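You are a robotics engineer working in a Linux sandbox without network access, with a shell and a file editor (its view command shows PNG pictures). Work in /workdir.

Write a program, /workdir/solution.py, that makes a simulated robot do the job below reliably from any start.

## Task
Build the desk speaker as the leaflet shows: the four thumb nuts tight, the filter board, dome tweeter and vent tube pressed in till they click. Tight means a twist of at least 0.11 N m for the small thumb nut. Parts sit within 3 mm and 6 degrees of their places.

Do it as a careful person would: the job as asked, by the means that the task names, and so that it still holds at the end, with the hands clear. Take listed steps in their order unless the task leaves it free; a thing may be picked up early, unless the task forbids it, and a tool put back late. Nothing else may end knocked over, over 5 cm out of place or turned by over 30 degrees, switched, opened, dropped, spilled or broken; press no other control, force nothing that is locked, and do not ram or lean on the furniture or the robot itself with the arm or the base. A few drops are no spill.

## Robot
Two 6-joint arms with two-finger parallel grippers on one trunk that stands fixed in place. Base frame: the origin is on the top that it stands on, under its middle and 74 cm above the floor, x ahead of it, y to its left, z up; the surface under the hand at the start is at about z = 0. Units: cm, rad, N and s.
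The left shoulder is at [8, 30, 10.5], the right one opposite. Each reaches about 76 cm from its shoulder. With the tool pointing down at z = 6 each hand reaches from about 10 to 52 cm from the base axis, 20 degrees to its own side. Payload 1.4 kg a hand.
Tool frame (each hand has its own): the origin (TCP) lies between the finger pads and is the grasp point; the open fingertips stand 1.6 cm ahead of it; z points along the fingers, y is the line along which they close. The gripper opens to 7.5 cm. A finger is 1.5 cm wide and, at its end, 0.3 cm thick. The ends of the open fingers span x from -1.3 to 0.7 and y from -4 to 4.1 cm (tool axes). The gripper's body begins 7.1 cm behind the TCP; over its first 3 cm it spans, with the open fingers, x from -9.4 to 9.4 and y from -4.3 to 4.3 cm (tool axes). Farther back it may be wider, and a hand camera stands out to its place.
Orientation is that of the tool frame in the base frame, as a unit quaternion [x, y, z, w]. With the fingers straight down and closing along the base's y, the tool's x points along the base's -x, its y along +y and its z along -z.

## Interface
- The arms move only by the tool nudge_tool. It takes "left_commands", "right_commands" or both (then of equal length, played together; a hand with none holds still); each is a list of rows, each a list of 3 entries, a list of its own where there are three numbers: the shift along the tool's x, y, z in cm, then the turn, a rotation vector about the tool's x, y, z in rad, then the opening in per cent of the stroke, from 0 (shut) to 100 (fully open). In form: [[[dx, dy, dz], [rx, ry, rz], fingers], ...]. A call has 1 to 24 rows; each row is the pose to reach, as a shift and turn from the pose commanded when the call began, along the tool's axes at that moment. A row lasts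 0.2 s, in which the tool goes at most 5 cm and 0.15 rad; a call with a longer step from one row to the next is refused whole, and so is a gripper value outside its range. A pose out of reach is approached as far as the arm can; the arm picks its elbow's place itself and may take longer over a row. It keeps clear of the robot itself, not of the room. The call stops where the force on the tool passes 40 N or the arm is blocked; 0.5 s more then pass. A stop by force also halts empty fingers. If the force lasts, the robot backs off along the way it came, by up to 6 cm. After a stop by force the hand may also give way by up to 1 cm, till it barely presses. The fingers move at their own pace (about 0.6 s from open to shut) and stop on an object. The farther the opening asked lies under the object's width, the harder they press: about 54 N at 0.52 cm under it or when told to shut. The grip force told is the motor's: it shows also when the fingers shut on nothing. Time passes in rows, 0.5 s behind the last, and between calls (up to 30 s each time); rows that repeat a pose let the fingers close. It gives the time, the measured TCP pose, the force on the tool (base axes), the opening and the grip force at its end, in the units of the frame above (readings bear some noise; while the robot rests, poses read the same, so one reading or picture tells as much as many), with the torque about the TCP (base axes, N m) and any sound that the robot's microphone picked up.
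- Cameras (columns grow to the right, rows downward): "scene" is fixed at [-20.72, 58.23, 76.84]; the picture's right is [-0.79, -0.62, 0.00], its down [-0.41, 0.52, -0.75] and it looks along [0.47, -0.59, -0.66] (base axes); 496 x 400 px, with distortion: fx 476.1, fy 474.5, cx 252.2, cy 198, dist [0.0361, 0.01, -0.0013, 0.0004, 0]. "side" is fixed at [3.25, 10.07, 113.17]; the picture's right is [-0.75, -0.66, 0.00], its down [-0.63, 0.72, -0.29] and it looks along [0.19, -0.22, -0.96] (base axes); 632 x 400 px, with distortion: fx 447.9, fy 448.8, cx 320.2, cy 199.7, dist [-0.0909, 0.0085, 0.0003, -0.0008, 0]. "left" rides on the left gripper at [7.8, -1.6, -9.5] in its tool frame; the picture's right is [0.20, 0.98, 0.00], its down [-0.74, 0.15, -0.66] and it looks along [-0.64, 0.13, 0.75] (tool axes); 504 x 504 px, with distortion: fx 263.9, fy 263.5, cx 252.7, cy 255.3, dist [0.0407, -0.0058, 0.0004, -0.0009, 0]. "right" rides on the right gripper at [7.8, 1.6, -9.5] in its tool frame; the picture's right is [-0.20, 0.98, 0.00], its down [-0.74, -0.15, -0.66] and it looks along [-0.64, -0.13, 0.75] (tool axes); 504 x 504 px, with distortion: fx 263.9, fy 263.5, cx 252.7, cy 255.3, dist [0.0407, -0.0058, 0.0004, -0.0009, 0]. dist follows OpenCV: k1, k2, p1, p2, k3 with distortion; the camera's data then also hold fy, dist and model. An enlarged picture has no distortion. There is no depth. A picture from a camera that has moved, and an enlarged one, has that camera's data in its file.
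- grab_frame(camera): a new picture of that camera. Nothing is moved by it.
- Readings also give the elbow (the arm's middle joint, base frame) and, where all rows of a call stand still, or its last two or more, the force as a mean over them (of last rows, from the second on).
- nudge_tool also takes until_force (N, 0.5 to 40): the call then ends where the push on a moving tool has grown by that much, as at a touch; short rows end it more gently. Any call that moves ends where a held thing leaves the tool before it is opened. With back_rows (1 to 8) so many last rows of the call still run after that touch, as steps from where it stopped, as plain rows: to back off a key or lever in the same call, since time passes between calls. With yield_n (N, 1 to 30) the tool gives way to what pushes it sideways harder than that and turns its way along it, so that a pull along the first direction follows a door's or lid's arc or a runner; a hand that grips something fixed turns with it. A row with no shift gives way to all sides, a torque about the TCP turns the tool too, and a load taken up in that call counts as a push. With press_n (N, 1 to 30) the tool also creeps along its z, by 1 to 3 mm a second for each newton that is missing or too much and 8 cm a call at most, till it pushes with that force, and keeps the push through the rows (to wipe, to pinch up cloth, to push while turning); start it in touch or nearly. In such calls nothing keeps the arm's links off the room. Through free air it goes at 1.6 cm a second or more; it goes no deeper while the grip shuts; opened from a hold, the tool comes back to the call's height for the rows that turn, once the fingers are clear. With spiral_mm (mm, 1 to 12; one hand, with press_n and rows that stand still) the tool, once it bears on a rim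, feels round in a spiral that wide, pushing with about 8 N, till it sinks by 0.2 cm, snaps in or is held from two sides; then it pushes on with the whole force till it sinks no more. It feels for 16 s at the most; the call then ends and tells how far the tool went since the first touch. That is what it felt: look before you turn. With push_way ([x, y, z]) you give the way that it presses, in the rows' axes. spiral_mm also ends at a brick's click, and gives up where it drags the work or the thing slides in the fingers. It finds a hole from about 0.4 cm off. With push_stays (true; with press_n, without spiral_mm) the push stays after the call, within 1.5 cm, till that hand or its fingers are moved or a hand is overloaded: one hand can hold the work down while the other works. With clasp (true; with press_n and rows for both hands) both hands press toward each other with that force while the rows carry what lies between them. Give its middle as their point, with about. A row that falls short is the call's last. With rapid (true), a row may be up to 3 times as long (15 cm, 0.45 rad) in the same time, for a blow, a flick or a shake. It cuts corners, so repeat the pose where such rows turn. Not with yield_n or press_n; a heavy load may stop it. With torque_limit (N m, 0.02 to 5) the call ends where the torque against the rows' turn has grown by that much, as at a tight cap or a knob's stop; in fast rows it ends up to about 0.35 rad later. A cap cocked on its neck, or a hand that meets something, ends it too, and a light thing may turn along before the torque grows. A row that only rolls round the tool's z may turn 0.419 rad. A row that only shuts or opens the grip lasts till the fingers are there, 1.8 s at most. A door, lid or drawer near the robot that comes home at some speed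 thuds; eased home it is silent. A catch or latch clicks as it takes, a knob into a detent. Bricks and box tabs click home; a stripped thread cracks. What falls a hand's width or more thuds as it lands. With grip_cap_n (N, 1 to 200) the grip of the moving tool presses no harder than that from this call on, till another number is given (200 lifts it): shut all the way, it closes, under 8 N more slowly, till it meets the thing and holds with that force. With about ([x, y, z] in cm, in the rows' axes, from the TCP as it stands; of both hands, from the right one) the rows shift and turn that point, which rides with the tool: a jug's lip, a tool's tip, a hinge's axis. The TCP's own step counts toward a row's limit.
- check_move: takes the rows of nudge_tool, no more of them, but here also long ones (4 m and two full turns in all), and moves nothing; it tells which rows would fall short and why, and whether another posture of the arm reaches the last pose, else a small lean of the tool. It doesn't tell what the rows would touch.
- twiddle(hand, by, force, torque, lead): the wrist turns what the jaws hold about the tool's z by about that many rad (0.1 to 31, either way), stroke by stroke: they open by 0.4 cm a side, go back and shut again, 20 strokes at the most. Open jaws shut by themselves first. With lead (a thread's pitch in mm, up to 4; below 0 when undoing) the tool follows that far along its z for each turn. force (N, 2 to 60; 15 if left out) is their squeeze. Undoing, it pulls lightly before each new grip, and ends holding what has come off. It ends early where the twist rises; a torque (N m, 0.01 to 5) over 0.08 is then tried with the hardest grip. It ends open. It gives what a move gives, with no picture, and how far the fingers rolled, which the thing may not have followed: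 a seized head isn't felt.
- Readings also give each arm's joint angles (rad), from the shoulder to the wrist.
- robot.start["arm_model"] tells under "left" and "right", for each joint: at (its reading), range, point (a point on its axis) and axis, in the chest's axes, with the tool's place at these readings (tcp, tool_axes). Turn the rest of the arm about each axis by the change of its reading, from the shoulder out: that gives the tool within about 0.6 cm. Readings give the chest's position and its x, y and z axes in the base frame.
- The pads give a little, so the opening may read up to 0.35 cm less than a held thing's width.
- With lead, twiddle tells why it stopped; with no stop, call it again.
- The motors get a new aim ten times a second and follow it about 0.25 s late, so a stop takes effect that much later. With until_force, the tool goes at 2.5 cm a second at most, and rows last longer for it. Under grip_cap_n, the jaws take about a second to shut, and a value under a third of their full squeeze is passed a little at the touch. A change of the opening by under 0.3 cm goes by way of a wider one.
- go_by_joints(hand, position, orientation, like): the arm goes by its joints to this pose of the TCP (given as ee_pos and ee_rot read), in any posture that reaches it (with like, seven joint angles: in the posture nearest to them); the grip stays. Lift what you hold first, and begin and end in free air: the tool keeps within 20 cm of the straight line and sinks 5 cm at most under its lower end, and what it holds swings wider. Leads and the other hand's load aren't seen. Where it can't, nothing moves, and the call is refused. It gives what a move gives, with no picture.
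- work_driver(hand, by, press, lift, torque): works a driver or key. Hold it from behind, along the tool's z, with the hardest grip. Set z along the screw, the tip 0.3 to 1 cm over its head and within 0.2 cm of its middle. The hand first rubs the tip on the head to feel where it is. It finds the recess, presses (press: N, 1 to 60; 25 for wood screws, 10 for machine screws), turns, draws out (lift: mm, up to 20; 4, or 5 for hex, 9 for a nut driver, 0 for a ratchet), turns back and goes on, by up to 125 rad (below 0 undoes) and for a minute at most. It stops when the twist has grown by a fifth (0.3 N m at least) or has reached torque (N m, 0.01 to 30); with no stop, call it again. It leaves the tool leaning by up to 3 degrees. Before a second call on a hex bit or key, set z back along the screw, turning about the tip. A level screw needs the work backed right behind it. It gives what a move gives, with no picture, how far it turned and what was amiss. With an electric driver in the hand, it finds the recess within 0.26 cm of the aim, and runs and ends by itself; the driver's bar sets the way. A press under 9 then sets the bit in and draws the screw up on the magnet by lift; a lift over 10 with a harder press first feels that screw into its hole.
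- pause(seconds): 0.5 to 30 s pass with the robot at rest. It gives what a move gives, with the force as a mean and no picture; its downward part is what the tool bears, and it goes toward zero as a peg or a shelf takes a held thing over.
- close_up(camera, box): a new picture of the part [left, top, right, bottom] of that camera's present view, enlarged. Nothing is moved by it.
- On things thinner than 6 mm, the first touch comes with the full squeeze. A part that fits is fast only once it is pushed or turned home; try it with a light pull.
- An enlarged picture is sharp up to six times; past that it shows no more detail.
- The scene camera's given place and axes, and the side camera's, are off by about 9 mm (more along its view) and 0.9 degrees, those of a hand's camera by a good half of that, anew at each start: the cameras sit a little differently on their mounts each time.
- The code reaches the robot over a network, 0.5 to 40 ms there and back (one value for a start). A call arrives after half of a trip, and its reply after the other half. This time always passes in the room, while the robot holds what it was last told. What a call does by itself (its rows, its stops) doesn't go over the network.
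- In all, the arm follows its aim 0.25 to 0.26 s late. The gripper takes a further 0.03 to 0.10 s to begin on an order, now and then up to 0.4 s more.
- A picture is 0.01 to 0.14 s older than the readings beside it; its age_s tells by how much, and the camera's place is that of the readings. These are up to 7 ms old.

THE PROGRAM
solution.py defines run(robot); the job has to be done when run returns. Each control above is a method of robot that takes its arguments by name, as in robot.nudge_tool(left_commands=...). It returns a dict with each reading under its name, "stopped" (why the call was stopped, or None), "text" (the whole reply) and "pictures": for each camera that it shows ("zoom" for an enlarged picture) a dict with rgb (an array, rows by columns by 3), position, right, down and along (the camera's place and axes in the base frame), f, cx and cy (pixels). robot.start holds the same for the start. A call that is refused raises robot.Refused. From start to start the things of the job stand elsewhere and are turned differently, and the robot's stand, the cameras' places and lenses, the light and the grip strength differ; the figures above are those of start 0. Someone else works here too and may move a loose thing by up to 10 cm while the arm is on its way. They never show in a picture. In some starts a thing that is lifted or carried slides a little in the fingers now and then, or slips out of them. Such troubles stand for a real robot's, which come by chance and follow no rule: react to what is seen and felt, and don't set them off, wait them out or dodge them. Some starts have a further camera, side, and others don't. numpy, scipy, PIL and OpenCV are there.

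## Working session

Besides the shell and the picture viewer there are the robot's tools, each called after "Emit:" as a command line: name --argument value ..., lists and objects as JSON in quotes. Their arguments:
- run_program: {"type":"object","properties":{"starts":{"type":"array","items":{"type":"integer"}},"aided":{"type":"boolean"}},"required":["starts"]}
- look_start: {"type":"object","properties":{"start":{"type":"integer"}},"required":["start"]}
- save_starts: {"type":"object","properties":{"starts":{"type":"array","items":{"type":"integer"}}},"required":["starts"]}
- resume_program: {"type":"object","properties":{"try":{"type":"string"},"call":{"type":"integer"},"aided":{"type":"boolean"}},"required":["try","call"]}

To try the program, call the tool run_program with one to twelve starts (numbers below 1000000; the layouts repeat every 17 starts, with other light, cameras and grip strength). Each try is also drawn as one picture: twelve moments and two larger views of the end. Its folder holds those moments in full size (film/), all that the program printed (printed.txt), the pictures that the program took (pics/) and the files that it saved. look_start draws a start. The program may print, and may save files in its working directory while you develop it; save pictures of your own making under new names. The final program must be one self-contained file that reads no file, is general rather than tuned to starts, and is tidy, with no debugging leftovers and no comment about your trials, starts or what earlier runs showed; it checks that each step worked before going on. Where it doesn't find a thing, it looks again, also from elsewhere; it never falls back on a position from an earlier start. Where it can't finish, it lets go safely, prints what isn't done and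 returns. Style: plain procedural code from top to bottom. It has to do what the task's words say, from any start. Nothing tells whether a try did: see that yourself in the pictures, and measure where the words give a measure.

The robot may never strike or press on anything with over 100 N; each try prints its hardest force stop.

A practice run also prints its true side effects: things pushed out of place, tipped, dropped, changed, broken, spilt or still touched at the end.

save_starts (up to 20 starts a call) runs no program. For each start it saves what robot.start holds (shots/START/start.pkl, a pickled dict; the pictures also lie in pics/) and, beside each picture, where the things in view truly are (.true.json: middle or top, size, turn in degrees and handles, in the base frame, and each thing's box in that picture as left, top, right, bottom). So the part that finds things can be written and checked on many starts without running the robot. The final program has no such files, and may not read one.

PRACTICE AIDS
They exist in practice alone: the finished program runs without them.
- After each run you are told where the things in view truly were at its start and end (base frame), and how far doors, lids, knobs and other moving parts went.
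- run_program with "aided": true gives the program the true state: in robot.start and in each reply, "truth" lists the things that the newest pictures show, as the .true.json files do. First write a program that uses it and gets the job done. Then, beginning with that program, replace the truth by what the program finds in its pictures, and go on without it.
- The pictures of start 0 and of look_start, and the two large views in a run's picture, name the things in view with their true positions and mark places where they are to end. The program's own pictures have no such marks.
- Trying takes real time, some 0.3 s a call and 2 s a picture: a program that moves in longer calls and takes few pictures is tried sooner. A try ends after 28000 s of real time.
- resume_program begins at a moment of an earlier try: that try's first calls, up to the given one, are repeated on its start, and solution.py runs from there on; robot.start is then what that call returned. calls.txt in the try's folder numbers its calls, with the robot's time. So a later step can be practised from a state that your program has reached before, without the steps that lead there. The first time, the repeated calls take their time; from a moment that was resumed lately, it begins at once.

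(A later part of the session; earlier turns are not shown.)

```bash
cd /workdir; cat src/0head.py src/1arm.py src/2shapes.py
```

```text
"""Builds the desk speaker: finds the parts with the hand cameras, then fits them in the leaflet's order."""
from itertools import islice

import cv2
import numpy as np
from scipy.spatial import ConvexHull
from scipy.spatial.transform import Rotation

W = {}  # All that is known of the robot and the bench during a run.


# ---------------------------------------------------------------- poses

def rx(a):
    return np.array([[1, 0, 0], [0, np.cos(a), -np.sin(a)], [0, np.sin(a), np.cos(a)]])


def ry(a):
    return np.array([[np.cos(a), 0, np.sin(a)], [0, 1, 0], [-np.sin(a), 0, np.cos(a)]])


def rz(a):
    return np.array([[np.cos(a), -np.sin(a), 0], [np.sin(a), np.cos(a), 0], [0, 0, 1]])


def pose(R, p=0):
    T = np.eye(4)
    T[:3, :3], T[:3, 3] = R, p
    return T


def at(x, y, z, yaw=0):
    return pose(rz(yaw), (x, y, z))


def inv(T):
    return pose(T[:3, :3].T, -T[:3, :3].T @ T[:3, 3])


def apply(T, points):
    return np.asarray(points) @ T[:3, :3].T + T[:3, 3]


def twist(x):
    return pose(cv2.Rodrigues(np.array(x[3:], float))[0], x[:3])


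def untwist(T):
    return np.r_[T[:3, 3], Rotation.from_matrix(T[:3, :3]).as_rotvec()]


def adjoint(T):
    R, (x, y, z) = T[:3, :3], T[:3, 3]
    A = np.zeros((6, 6))
    A[:3, :3], A[3:, 3:], A[:3, 3:] = R, R, np.array([[0, -z, y], [z, 0, -x], [-y, x, 0]]) @ R
    return A


def upright(T, z):
    return at(T[0, 3], T[1, 3], z, np.arctan2(T[1, 0] - T[0, 1], T[0, 0] + T[1, 1]))
# ---------------------------------------------------------------- the arms

HANDS = ("left", "right")
BASE = {"left": np.array([6.0, 30.0, 10.5]), "right": np.array([6.0, -30.0, 10.5])}
SIGN = {"left": np.array([-1.0, 1, 1, 1, 1, 1]), "right": np.array([1.0, 1, 1, 1, -1, -1])}
LOW = np.array([-2.583, -1.536, 0.42, -1.536, 0.035, -2.059])
HIGH = np.array([3.019, 2.059, 3.054, 1.536, 3.107, 2.059])
LINKS = np.array([(0, 0, 0), (2, 0, 0), (0, 0, 26.405), (24.5, 0, 6.0), (0, 0, -7.4), (0, 0, 0)])
AXES = np.eye(3)[[2, 1, 1, 1, 0, 2]]
ZERO = np.array([0, 0, 1, 1, 1, 0]) * np.pi / 2
DOWN = np.diag([-1.0, 1.0, -1.0])
FLANGE = pose(DOWN, (-4.4, 0, -16.63))


def chain(hand, q, errors=None):
    """Frames of the arm's foot, of its six joints and of the tool, each shifted and turned by its error."""
    steps = [pose(turn(angle), link) for turn, angle, link in zip((rz, ry, ry, ry, rx, rz), SIGN[hand] * (q - ZERO), LINKS)]
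    frames = [np.eye(4)]
    for k, step in enumerate([at(*BASE[hand]), *steps, FLANGE]):
        frames.append(frames[-1] @ step if errors is None else frames[-1] @ step @ twist(errors[k]))
    return np.array(frames[1:])


def joint_angles(hand, T):
    """Angles that bring the tool of a faultless arm to a pose; out of reach the elbow comes out straight."""
    wrist = T @ inv(FLANGE)
    x, y, z = wrist[:3, 3] - BASE[hand]
    yaw = np.arctan2(y, x)
    M = rz(-yaw) @ wrist[:3, :3]
    pitch = np.arctan2(M[0, 2], M[2, 2])
    out, up = np.hypot(x, y) - 2 + 7.4 * np.sin(pitch), z + 7.4 * np.cos(pitch)
    upper, fore = 26.405, np.hypot(24.5, 6.0)
    bend = np.arccos(np.clip((out ** 2 + up ** 2 - upper ** 2 - fore ** 2) / (2 * upper * fore), -1, 1))
    shoulder = np.arctan2(out, up) - np.arctan2(fore * np.sin(bend), upper + fore * np.cos(bend))
    elbow = bend + np.arctan2(6.0, 24.5)
    turns = [yaw, shoulder, elbow - np.pi / 2, pitch + np.pi / 2 - shoulder - elbow, -np.arcsin(np.clip(M[1, 2], -1, 1)), np.arctan2(M[1, 0], M[1, 1])]
    return SIGN[hand] * turns + ZERO


def joint_room(q):
    return min((q - LOW).min(), (HIGH - q).min())


def camera_mount(hand):
    s = 1 if hand == "left" else -1
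    axes = np.array([[0.2025 * s, -0.7385, -0.6431], [0.9792, 0.1528 * s, 0.1329 * s], [0, -0.6567, 0.7542]])
    return twist(untwist(pose(axes, (7.8, -1.62 * s, -9.48))))
# ---------------------------------------------------------------- shapes

# Colours as (lightness, red - green, blue - green) of the logarithms, with their spreads.
COLOURS = {
    "mat": ((-0.07, -0.205, -0.18), (0.3, 0.033, 0.033)),
    "oak": ((0.1, 0.21, -0.5), (0.45, 0.08, 0.12)),
    "walnut": ((-0.45, 0.28, -0.28), (0.42, 0.09, 0.09)),
    "pale": ((0.25, 0.19, -0.34), (0.38, 0.06, 0.08)),
    "ply": ((0.35, 0.13, -0.21), (0.38, 0.065, 0.085)),
    "black": ((-0.65, -0.01, -0.02), (0.4, 0.05, 0.055)),
    "hole": ((-1.1, 0.3, -0.35), (0.5, 0.2, 0.22)),
    "grey": ((0.1, -0.01, 0.01), (0.3, 0.035, 0.035)),
    "slate": ((-0.35, -0.04, -0.01), (0.42, 0.045, 0.055)),
    "green": ((-0.48, -0.5, -0.32), (0.3, 0.14, 0.09)),
    "blue": ((-0.2, -0.42, 0.48), (0.3, 0.12, 0.14)),
    "copper": ((-0.5, 0.46, -0.72), (0.42, 0.14, 0.35)),
    "yellow": ((0.0, 0.15, -0.82), (0.3, 0.06, 0.14)),
    "brass": ((-0.3, 0.18, -1.0), (0.45, 0.1, 0.22)),
    "steel": ((0.15, 0.0, -0.03), (0.38, 0.05, 0.07)),
}
COLOUR_NAMES = list(COLOURS)
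SIDES = (-1, 1)
CORNERS = [(a, b) for a in SIDES for b in SIDES]


def solid(points, colour, hole=False):
    """A convex piece; a hole is cut out of the pieces listed before it."""
    points = np.array(points, float)
    hull = ConvexHull(points)
    planes = hull.equations
    face, k = np.nonzero(hull.neighbors > np.arange(len(planes))[:, None])
    other = hull.neighbors[face, k]
    bent = np.sum(planes[face, :3] * planes[other, :3], 1) < 0.9999
    face, k, other = face[bent], k[bent], other[bent]
    return dict(points=points, ends=np.c_[hull.simplices[face, (k + 1) % 3], hull.simplices[face, (k + 2) % 3]],
                faces=np.stack([planes[face, :3], planes[other, :3]], 1), colour=COLOUR_NAMES.index(colour), hole=hole,
                planes=planes[np.unique(np.round(planes, 4) + 0.0, axis=0, return_index=True)[1]])


def box(xs, ys, zs, colour):
    return solid([(x, y, z) for x in xs for y in ys for z in zs], colour)


def circle(radius):
    sides = 32 if radius > 0.77 else 16
    angles = np.arange(sides) * 2 * np.pi / sides
    return np.c_[np.cos(angles), np.sin(angles)] * (1 + np.pi ** 2 / sides ** 2 / 3)


def lathe(x, y, profile, colour, hole=False):
    """A round piece from its (radius, height) profile."""
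    ring = circle(max(r for r, z in profile))
    return solid([(x + r * c, y + r * s, z) for r, z in profile for c, s in ring], colour, hole)


def bore(x, y, radius, zs, colour):
    return lathe(x, y, [(radius, z) for z in zs], colour, True)


def shape(*solids, turned=False):
    first = np.cumsum([0] + [len(s["points"]) for s in solids])
    points = np.vstack([s["points"] for s in solids])
    middle = (points.min(0) + points.max(0)) / 2
    return dict(points=points, ends=np.vstack([s["ends"] + n for s, n in zip(solids, first)]),
                faces=np.vstack([s["faces"] for s in solids]), planes=np.vstack([s["planes"] for s in solids]).astype(np.float32),
                starts=np.cumsum([0] + [len(s["planes"]) for s in solids])[:-1],
                colour=np.array([s["colour"] for s in solids]), hole=np.array([s["hole"] for s in solids]),
                lids=np.concatenate([s["hole"] & (np.abs(s["planes"][:, 2]) > 0.999) for s in solids]),
                turned=turned, middle=middle, radius=np.linalg.norm(points - middle, axis=1).max())


def cabinet_shape():
    pieces = [box((-11.5, 11.5), (-7, 7), (0, 1.2), "oak"), lathe(-4.6, 0, [(0.52, 1.2), (0.52, 2.4), (0.32, 3.2)], "pale")]
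    for k in SIDES:
        pieces += [box((-9.1, 9.1), (7 * k, 5.8 * k), (1.2, 7.2), "oak"), box((11.5 * k, 10.3 * k), (-4.6, 4.6), (1.2, 7.2), "oak"),
                   box((6.2 + 2.02 * k, 6.2 + 2.35 * k), (-3.15, 3.15), (1.2, 1.58), "hole"),
                   box((4.18, 8.22), (2.82 * k, 3.15 * k), (1.2, 1.58), "hole")]
    for a, b in CORNERS:
        pieces += [box((11.5 * a, 9.1 * a), (7 * b, 4.6 * b), (1.2, 7.2), "walnut"), bore(10.3 * a, 5.8 * b, 0.41, (5.3, 7.2), "hole"),
                   box((1.8 + 0.48 * a, 1.8 + 1.08 * a), (5.2 * b, 5.8 * b), (1.2, 6.95), "pale")]
    return shape(*pieces)


def brace_pieces(z):
    windows = [[(x, 2.6 * k + 1.52 * c, z + 2.6 + 1.52 * s) for x in (-0.45, 0.45) for c, s in circle(1.52)] for k in SIDES]
    return [box((-0.45, 0.45), (-5.75, 5.75), (z, z + 5.9), "ply")] + [solid(window, "ply", True) for window in windows]


def gripper_shape(hand, gap):
    half, side = gap / 2, 1 if hand == "right" else -1
    pieces = [box((0.68, -4), (side * (-half - 2.5), side * (3.3 - half)), (-6.2, -6.65), "black"),
              box((-0.6, -9.4), (-4.2, 4.2), (-7.1, -14), "black")]
    for k in SIDES:
        tip, knee, root = ([(x, k * (half + y), z) for x in (0.68, back) for y in (inner, outer)] for z, back, inner, outer in FINGER)
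        pieces += [solid(tip + knee, "black"), solid(knee + root, "black"),
                   box((0.68, -6.6), (k * (half + 0.52), k * (half + 2.5)), (-5.09, -5.9), "black")]
    return shape(*pieces)


# Sections of a finger: tool z, its back edge, and its inner and outer face beyond half the opening.
FINGER = ((1.6, -0.4, -0.045, 0.33), (-0.87, -2.69, 0.107, 0.736), (-5.09, -6.6, 0.368, 2.495))
HOLDER = [box((-2.5, -0.54), (-7.5, 7.5), (0, 1.75), "pale"), box((0.54, 8.5), (-7.5, 7.5), (0, 1.75), "pale"),
          box((-0.54, 0.54), (-7.5, 7.5), (0, 0.6), "pale")] + [bore(6, 1.8 * n, 0.42, (0.6, 1.75), "hole") for n in (-3, -1, 1, 3)]
SHAPES = {
    "mat": shape(box((-300, 300), (-300, 300), (-1, 0), "mat")),
    "cabinet": cabinet_shape(),
    "baffle": shape(box((-11.5, 11.5), (-7, 7), (0, 1.2), "oak"), bore(-4.6, 0, 4.04, (0, 1.2), "oak"),
                    bore(6.2, 2.7, 1.72, (0, 1.2), "oak"), bore(6.2, -3.4, 1.52, (0, 1.2), "oak"),
                    *[bore(10.3 * a, 5.8 * b, 0.42, (0, 1.2), "hole") for a, b in CORNERS],
                    *[lathe(-4.6 + 3.32 * a, 3.32 * b, [(0.225, 1.2), (0.225, 2.6)], "steel") for a, b in CORNERS]),
    "holder": shape(*HOLDER, *brace_pieces(0.6)),
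    "empty holder": shape(*HOLDER),
    "brace": shape(*brace_pieces(0)),
    "driver": shape(lathe(0, 0, [(3, 0), (3, 2)], "black"), lathe(0, 0, [(2.5, 2), (3.9, 3.62)], "black"),
                    lathe(0, 0, [(5.5, 3.62), (5.5, 4.02)], "black"), *[bore(3.32 * a, 3.32 * b, 0.3, (3.62, 4.02), "black") for a, b in CORNERS],
                    lathe(0, 0, [(1.1, 2.8), (3.245, 4.02)], "yellow", True),
                    lathe(0, 0, [(1.12, 2.8), (1.12, 5), (0.97, 5.9), (0.56, 6.7), (0.1, 7)], "copper")),
    "board": shape(box((-2, 2), (-2.8, 2.8), (0, 0.6), "green"), box((-1.39, 1.39), (-2.29, -0.9), (0.6, 2.6), "blue"),
                   lathe(0, 1.1, [(1.4, 0.6), (1.4, 0.8)], "black"), lathe(0, 1.1, [(1.26, 0.8), (1.26, 2.4)], "copper"),
                   lathe(0, 1.1, [(1.4, 2.4), (1.4, 2.6)], "black")),
    "ring": shape(lathe(0, 0, [(2.6, 0), (2.7, 0.1), (2.7, 2.1), (2.6, 2.2)], "grey"), bore(0, 0, 0.6, (0, 2.2), "slate"), turned=True),
    "tweeter": shape(lathe(0, 0, [(1.7, 0), (1.7, 1.8)], "black"), lathe(0, 0, [(2.6, 1.8), (2.6, 2.6), (2.5, 2.7)], "black"),
                     lathe(0, 0, [(1.2, 2.1), (2, 2.7)], "black", True), lathe(0, 0, [(1.08, 2.1), (0.78, 2.35), (0.3, 2.5)], "slate"), turned=True),
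    "tube": shape(lathe(0, 0, [(1.5, 0), (1.5, 3.6)], "slate"), lathe(0, 0, [(2, 3.6), (2, 4.4), (1.9, 4.5)], "slate"),
                  lathe(0, 0, [(1.26, 3.98), (1.59, 4.5)], "slate", True), bore(0, 0, 1.26, (0, 4.03), "slate"), turned=True),
    "nut": shape(lathe(0, 0, [(0.555, 0), (0.555, 0.52)], "brass"),
                 lathe(0, 0, [(0.82, 0.52), (0.886, 0.585), (0.886, 1.335), (0.82, 1.4)], "brass"), bore(0, 0, 0.3, (0, 1.4), "brass"), turned=True),
    "dowel": shape(lathe(0, 0, [(0.285, 0), (0.39, 0.105), (0.39, 2.895), (0.285, 3)], "walnut"), turned=True),
}
# The mast between the arms, and what rides on the frame of each joint.
MAST = shape(lathe(0, 0, [(4.5, 0), (4.5, 10)], "slate"), lathe(0, 0, [(2.5, 10), (2.5, 40)], "slate"))
LIMBS = (shape(box((-4, 4), (-10, 10), (-10.5, -9.5), "black"), lathe(0, 0, [(4.5, -9.5), (4.5, 4)], "black")),
         shape(box((-4, 4), (-4, 4), (-4, 30), "steel")), shape(box((-4, 28), (-3.5, 3.5), (-1, 9.5), "steel")),
         shape(box((-4, 4), (-4, 4), (-11, 3.5), "black")), shape(box((-4, 4), (-4, 4), (-5, 3), "black")))
```

```bash
cd /workdir; cat src/3est.py src/4fit.py
```

```text
# ---------------------------------------------------------------- one Kalman filter for the arms' faults and the things' poses

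ARM_STATES = 72
SLACK, OFFSET, SAG, PLAY, MOUNT = (np.arange(42 + 6 * k, 48 + 6 * k) for k in range(5))
SLACK_SPREAD = np.array([0.04] * 3 + [0.0018] * 3)
ARM_SPREAD = np.r_[[0.2] * 3, [0.012] * 3, np.tile([0.1] * 3 + [0.006] * 3, 6), SLACK_SPREAD,
                   [0.045] * 6, [0.01] * 6, [0.003] * 6, 0.3, 0.3, 0.6, [0.007] * 3]
FIT_NOISE = np.diag(np.square([0.012] * 3 + [0.0012] * 3))
LINK_MASSES = np.array([0, 0.6, 1.0, 0.6, 0.5, 0.9])


def true_tool(hand, q):
    """Where the tool really is at these joint readings, and how that depends on the state."""
    frames, states = chain(hand, q), W[hand]["states"]
    centres = (frames[1:-1, :3, 3] + frames[2:, :3, 3]) / 2
    E = np.eye(48, ARM_STATES)
    for k, frame in enumerate(frames[1:-1]):
        lever, axis = LINK_MASSES[k:] @ (centres[k:] - frame[:3, 3]), frame[:3, :3] @ AXES[k]
        torque = (axis[1] * lever[0] - axis[0] * lever[1]) / 40
        E[6 * k + 9:6 * k + 12, [OFFSET[k], SAG[k], PLAY[k]]] = np.outer(AXES[k], (SIGN[hand][k], torque, W[hand]["play"][k]))
    frames = chain(hand, q, (E @ W["x"][states]).reshape(8, 6))
    back, J = inv(frames[-1]), np.zeros((6, len(W["x"])))
    J[:, states] = np.hstack([adjoint(back @ frame) for frame in frames]) @ E
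    return frames[-1], J


def readings_for(hand, T):
    """The joint readings at which the tool really is at this pose."""
    aim = T
    for _ in range(4):
        q = joint_angles(hand, aim) - W["x"][W[hand]["states"][OFFSET]]
        aim = aim @ inv(true_tool(hand, q)[0]) @ T
    return q


def placed(thing):
    """Pose of a hand, camera or thing in the base frame, and how that depends on the state."""
    if thing is None:
        return np.eye(4), np.zeros((6, len(W["x"])))
    if "q" in thing:
        return true_tool(thing["hand"], thing["q"])
    (T, J), slot = placed(thing["on"]), thing["slot"]
    offset = thing["T"] @ twist(W["x"][slot])
    J = adjoint(inv(offset)) @ J
    J[:, slot] += np.eye(6)
    return T @ offset, J


def where(thing):
    return placed(thing)[0]


def relative(viewer, thing):
    """Pose of a thing as seen from another, how that depends on the state, and its covariance."""
    (V, by_viewer), (T, by_thing) = placed(viewer), placed(thing)
    J = by_thing - adjoint(inv(T) @ V) @ by_viewer
    return inv(V) @ T, J, J @ W["P"] @ J.T + FIT_NOISE


def put(thing, on, T, spread):
    """Forgets a thing's pose and starts from this one, given in the frame of what it is on."""
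    if "slot" not in thing:
        thing["slot"] = np.arange(6) + len(W["x"])
        W["x"], W["P"] = np.pad(W["x"], (0, 6)), np.pad(W["P"], (0, 6))
    slot = thing["slot"]
    W["x"][slot], W["P"][slot], W["P"][:, slot] = 0, 0, 0
    thing.update(on=on, T=T)
    loosen(thing, spread)


def loosen(thing, spread):
    W["P"][np.ix_(thing["slot"], thing["slot"])] += np.diag(np.square(spread)) if np.ndim(spread) == 1 else spread


def fuse(camera, thing, T, information):
    """Iterated update with a fitted pose and the information of its edges."""
    x, P = W["x"], W["P"]
    for _ in range(3):
        expected, J, S = relative(camera, thing)
        W["x"] = x + P @ J.T @ np.linalg.solve(S, untwist(inv(expected) @ T) + J @ (W["x"] - x))
    P = P - P @ J.T @ np.linalg.solve(np.eye(6) + information @ S, information) @ J @ P
    W["P"] = (P + P.T) / 2


def read_arms(reply):
    for hand in HANDS:
        arm = W[hand]
        q = np.delete(np.array(reply[hand + "_joint angles"], float), 2)
        frames = chain(hand, q)
        J = np.array([np.cross(s * frame[:3, :3] @ axis, frames[-1, :3, 3] - frame[:3, 3]) for frame, axis, s in zip(frames[1:], AXES, SIGN[hand])])
        q = q + J @ np.linalg.solve(J.T @ J + 100 * np.eye(3), reply[hand + "_ee_pos"] - frames[-1, :3, 3])
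        moved, slack = q - arm.get("q", q), arm["states"][SLACK]
        kept = np.exp(-np.linalg.norm(moved) / 0.4)
        W["x"][slack] *= kept
        W["P"][slack] *= kept
        W["P"][:, slack] *= kept
        W["P"][slack, slack] += (1 - kept ** 2) * SLACK_SPREAD ** 2
        gap = reply[hand + "_finger_gap"]
        arm.update(q=q, play=np.clip(arm["play"] + moved * SIGN[hand] / 0.004, -1, 1), gap=gap)
        if abs(gap - arm.get("drawn", -1)) > 0.01:
            arm.update(shape=gripper_shape(hand, gap), drawn=gap)


def begin(robot):
    W.clear()
    W.update(robot=robot, x=np.zeros(2 * ARM_STATES), P=np.diag(np.tile(ARM_SPREAD, 2) ** 2), rng=np.random.default_rng(0),
             working=None, views=[], unseen=np.ones(len(CELLS)), cameras={})
    for k, hand in enumerate(HANDS):
        W[hand] = dict(hand=hand, kind="gripper", states=np.arange(ARM_STATES) + k * ARM_STATES, play=np.zeros(6), opening=7.5, load=None)
        W["cameras"][hand] = dict(name=hand, on=W[hand], T=camera_mount(hand), slot=W[hand]["states"][MOUNT])
    for name, picture in robot.start["pictures"].items():
        if name not in HANDS:
            W["cameras"][name] = dict(name=name)
            axes = np.array([picture["right"], picture["down"], picture["along"]]).T
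            put(W["cameras"][name], None, twist(untwist(pose(axes, picture["position"]))), [0.6, 0.6, 1.2, 0.012, 0.012, 0.012])
        W["cameras"][name].update(balance=np.array([4.8, 0, 0]), trust=1e-4, focal=picture["f"], centre=(picture["cx"], picture["cy"]),
                                  size=np.array(picture["rgb"].shape[1::-1]))
    W["things"] = [dict(kind=kind, shape=SHAPES[kind], state="missing") for kind in PARTS]
    read_arms(robot.start)
    for hand in HANDS:
        W[hand]["aimed"] = chain(hand, W[hand]["q"])[-1]
# ---------------------------------------------------------------- fitting a shape to a picture

def cast(scene, rays):
    """Depth, colour and index of what the camera's rays meet first; scene lists (shape, pose in the camera)."""
    depth, colour, which = np.full(len(rays), 1e4), np.zeros(len(rays), int), np.full(len(rays), -1)
    unit = rays / np.linalg.norm(rays, axis=1)[:, None]
    for n, (body, T) in enumerate(scene):
        centre = apply(T, body["middle"])
        near = np.nonzero(centre @ centre - np.maximum(unit @ centre, 0) ** 2 < body["radius"] ** 2)[0]
        if not len(near):
            continue
        normals = body["planes"][:, :3]
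        slope = (rays[near] @ T[:3, :3]).astype(np.float32) @ normals.T + np.float32(1e-9)
        t = -(normals @ inv(T)[:3, 3] + body["planes"][:, 3]).astype(np.float32) / slope
        enter = np.maximum.reduceat(np.where(slope < 0, t, -1e4), body["starts"], axis=1)
        leave = np.minimum.reduceat(np.where(slope > 0, t, 1e4), body["starts"], axis=1)
        tint = np.tile(body["colour"], (len(near), 1))
        for h in np.nonzero(body["hole"])[0]:
            first, last = enter[:, h:h + 1], leave[:, h:h + 1]
            inside = (first < last) & (enter[:, :h] > first - 0.01) & (enter[:, :h] < last) & ~body["hole"][:h]
            enter[:, :h] = np.where(inside, last + 0.005, enter[:, :h])
            tint[:, :h][inside] = body["colour"][h]
        enter[(enter >= leave) | (enter < 0) | body["hole"]] = 1e4
        nearest = np.arange(len(near)), enter.argmin(1)
        front = enter[nearest] < depth[near]
        depth[near[front]], colour[near[front]], which[near[front]] = enter[nearest][front], tint[nearest][front], n
    return depth, colour, which


def tones(rgb):
    v = np.log(np.asarray(rgb, np.float32) + 8)
    return np.stack([v.mean(-1), v[..., 0] - v[..., 1], v[..., 2] - v[..., 1]], -1)


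def likeness(image, colour):
    mean, spread = np.array(COLOURS[colour], np.float32)
    return 1 / (1 + np.sum(((image - mean) / spread) ** 2, -1) / 6) ** 3


def colour_map(view, colour):
    if colour not in view["maps"]:
        view["maps"][colour] = likeness(view["image"], colour)
    return view["maps"][colour]


def lookup(image, uv):
    return cv2.remap(image, np.ascontiguousarray(uv, np.float32), None, cv2.INTER_LINEAR)


def project(view, points):
    return points[..., :2] / np.maximum(points[..., 2:], 0.1) * view["focal"] + view["centre"]


def rays_of(view, uv):
    return np.c_[(uv - view["centre"]) / view["focal"], np.ones(len(uv))]


def in_view(view, uv, margin):
    return np.all((uv > margin) & (uv < view["size"] - 1 - margin), -1)


def flow(view, T, points):
    """Motion of the body's points in the picture for a small shift and turn of the body in its own axes."""
    p = apply(T, points)
    J = np.zeros((len(p), 2, 3))
    J[:, [0, 1], [0, 1]], J[:, :, 2] = view["focal"] / p[:, 2:], -view["focal"] * p[:, :2] / p[:, 2:] ** 2
    J = J @ T[:3, :3]
    return np.concatenate([J, np.cross(points[:, None], J)], 2)


def outline(view, body, T, others, count):
    """Points on the visible edges of a body, their normals in the picture and the colours at both sides."""
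    a, b = body["points"][body["ends"][:, 0]], body["points"][body["ends"][:, 1]]
    facing = np.einsum("ijk,ik->ij", body["faces"], inv(T)[:3, 3] - a) > 0
    edge = (facing[:, 0] != facing[:, 1]) | (np.sum(body["faces"][:, 0] * body["faces"][:, 1], 1) < 0.8)
    edge &= (apply(T, a)[:, 2] > 1) & (apply(T, b)[:, 2] > 1)
    a, b = a[edge], b[edge]
    along = project(view, apply(T, b)) - project(view, apply(T, a))
    length = np.minimum(np.linalg.norm(along, axis=1), 1200) + 1e-6
    marks = np.arange(0.5, length.sum(), max(2.0, length.sum() / count))
    k = np.searchsorted(np.cumsum(length), marks)
    points = a[k] + ((np.cumsum(length)[k] - marks) / length[k])[:, None] * (b - a)[k]
    z, uv = apply(T, points)[:, 2], project(view, apply(T, points))
    normal = along[k, ::-1] * [1, -1] / (np.linalg.norm(along[k], axis=1)[:, None] + 1e-9)
    scene = [(body, T)] + others
    keep = np.nonzero(in_view(view, uv, 5))[0]
    keep = keep[cast(scene, rays_of(view, uv[keep]))[0] > z[keep] - 0.06]
    beside = np.vstack([uv[keep] - 2 * normal[keep], uv[keep] + 2 * normal[keep]])
    depth, colour, which = (v.reshape(2, -1) for v in cast(scene, rays_of(view, beside)))
    z, step = z[keep], 2 * z[keep] / view["focal"][0]
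    shows = (colour[0] != colour[1]) | (np.abs(np.sum(z / depth, 0) - 2) * z > 0.5 * step)
    good = shows & np.any(which == 0, 0) & np.all((which == 0) | (depth > z - 3 * step), 0)
    return points[keep[good]], uv[keep[good]], normal[keep[good]], colour[:, good]


def colour_scores(view, body, T, others, shifts, reach):
    """How well the colours at both sides of the edges agree, for each small change of the pose."""
    points, uv, normal, _ = outline(view, body, T, others, 500)
    if len(uv) < 8:
        return np.full(len(shifts), -4.0)
    probes = np.vstack([uv - reach * normal, uv + reach * normal])
    colours = cast([(body, T)] + others, rays_of(view, probes))[1]
    J = np.tile(flow(view, T, points), (2, 1, 1)).astype(np.float32)
    places = probes.astype(np.float32) + np.einsum("nia,ka->kni", J, shifts.astype(np.float32), optimize=True)
    scores = [np.log(0.03 + lookup(colour_map(view, COLOUR_NAMES[c]), places[:, colours == c])).sum(1) for c in np.unique(colours)]
    return sum(scores) / len(probes)


def blur_of(view, body, T, cov):
    """By how many pixels the body may be off."""
    J = flow(view, T, body["middle"] + np.vstack([np.eye(3), -np.eye(3)]) * body["radius"] * 0.3)
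    return np.sqrt(np.median(np.einsum("nia,ab,nib->n", J, cov, J)))


def search(view, body, T, cov, others):
    """Coarse pose, by drawing poses ever closer round those whose colours agree best."""
    x, spread, weights = np.zeros(6), cov, np.linspace(1, 0.05, 25) ** 2
    scale = view["focal"][0] / max(apply(T, body["middle"])[2], 3)
    for turn in range(6):
        shifts = W["rng"].standard_normal((1500 if turn < 2 else 500, 6)) @ np.linalg.cholesky(spread).T
        reach = np.clip(0.4 * blur_of(view, body, T, spread), 2, max(2, min(0.45, body["radius"] / 6) * scale))
        draws = x + shifts
        scores = 60 * colour_scores(view, body, T @ twist(x), others, shifts, reach) - 0.5 * np.sum(draws @ np.linalg.inv(cov) * draws, 1)
        best = draws[np.argsort(-scores)[:25]]
        x, spread = weights @ best / weights.sum(), 0.8 * np.cov(best.T, aweights=weights) + 0.12 * spread
    return T @ twist(x)


def edge_candidates(view, uv, normal, colours):
    """Offsets along each normal where an edge shows, and how much it looks like the expected one."""
    line = uv[:, None] + np.arange(-13, 14)[None, :, None] * normal[:, None]
    rgb = sum(lookup(view["smooth"], line + k * normal[:, None, ::-1] * [1, -1]) for k in (-1, 0, 1)) / 3
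    profile, change = tones(rgb) - view["balance"], rgb[:, 4:-2] - rgb[:, 2:-4]
    step = np.sqrt(change.mean(2) ** 2 + 2 * (change[..., 0] - change[..., 1]) ** 2 + (change[..., 2] - change[..., 1]) ** 2)
    power = 1 / (1 + (0.08 * (rgb[:, 3:-3].mean(2) + 25) / (step + 1e-6)) ** 2)
    for side, beside in zip(colours, (profile[:, :-6], profile[:, 6:])):
        for c in np.unique(side):
            power[side == c] *= 0.1 + likeness(beside[side == c], COLOUR_NAMES[c]) ** 0.5
    before, middle, after = step[:, :-2], step[:, 1:-1], step[:, 2:]
    peak = (middle >= before) & (middle > after)
    offsets = np.arange(-9, 10) + 0.5 * (before - after) / np.minimum(before - 2 * middle + after, -1e-6)
    return np.where(peak, offsets, 99), power[:, 1:-1] * peak


def refine(view, body, T, prior, cov, others):
    """Gauss-Newton fit of the edges. Returns the pose, its information and the share of the edges found."""
    belief = np.linalg.inv(cov)
    for span in (9, 5, 3, 2):
        points, uv, normal, colours = outline(view, body, T, others, 1600)
        if len(uv) < 8:
            return T, np.zeros((6, 6)), 0.0
        offsets, power = edge_candidates(view, uv, normal, colours)
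        J = np.einsum("ni,nia->na", normal, flow(view, T, points)) * [1, 1, 1, 1, 1, not body["turned"]]
        x, gap = np.zeros(6), untwist(inv(prior) @ T)
        for width in np.geomspace(span, span / 2, 4):
            error = offsets - (J @ x)[:, None]
            weight = power / (1 + (error / width) ** 2) ** 2
            chosen = np.arange(len(uv)), weight.argmax(1)
            w = weight[chosen] * min(1, 40 / (weight[chosen].sum() + 1e-9)) / max(0.7, width / 2) ** 2
            information = (J.T * w) @ J
            x = x + np.linalg.solve(information + belief, J.T @ (w * error[chosen]) - belief @ (gap + x))
        T = T @ twist(x)
    return T, information, float(np.mean(weight[chosen] > 0.12))


def agreement(view, body, T, others):
    """The share of a body that is in sight, how many pixels that is, and the share of them in the body's colours."""
    corners = apply(T, body["points"])
    if corners[:, 2].max() < 2:
        return 0, 0, 0
    corners = project(view, corners[corners[:, 2] > 1])
    low, high = np.clip(corners.min(0), -300, 800), np.clip(corners.max(0), -300, 800)
    uv = np.stack(np.meshgrid(*np.linspace(low, high, 24).T), -1).reshape(-1, 2)
    uv = uv[cast([(body, T)], rays_of(view, uv))[2] == 0]
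    _, colours, which = cast([(body, T)] + others, rays_of(view, uv))
    seen = (which == 0) & in_view(view, uv, 2)
    if not seen.any():
        return 0, 0, 0
    pixels, colours, matches = lookup(view["image"], uv[None, seen])[0], colours[seen], 0
    for c in np.unique(colours):
        matches += np.sum(likeness(pixels[colours == c], COLOUR_NAMES[c]) > np.maximum(0.04, likeness(pixels[colours == c], "mat")))
    return seen.mean(), seen.sum() * np.prod(high - low) / 23 ** 2, matches / seen.sum()
```

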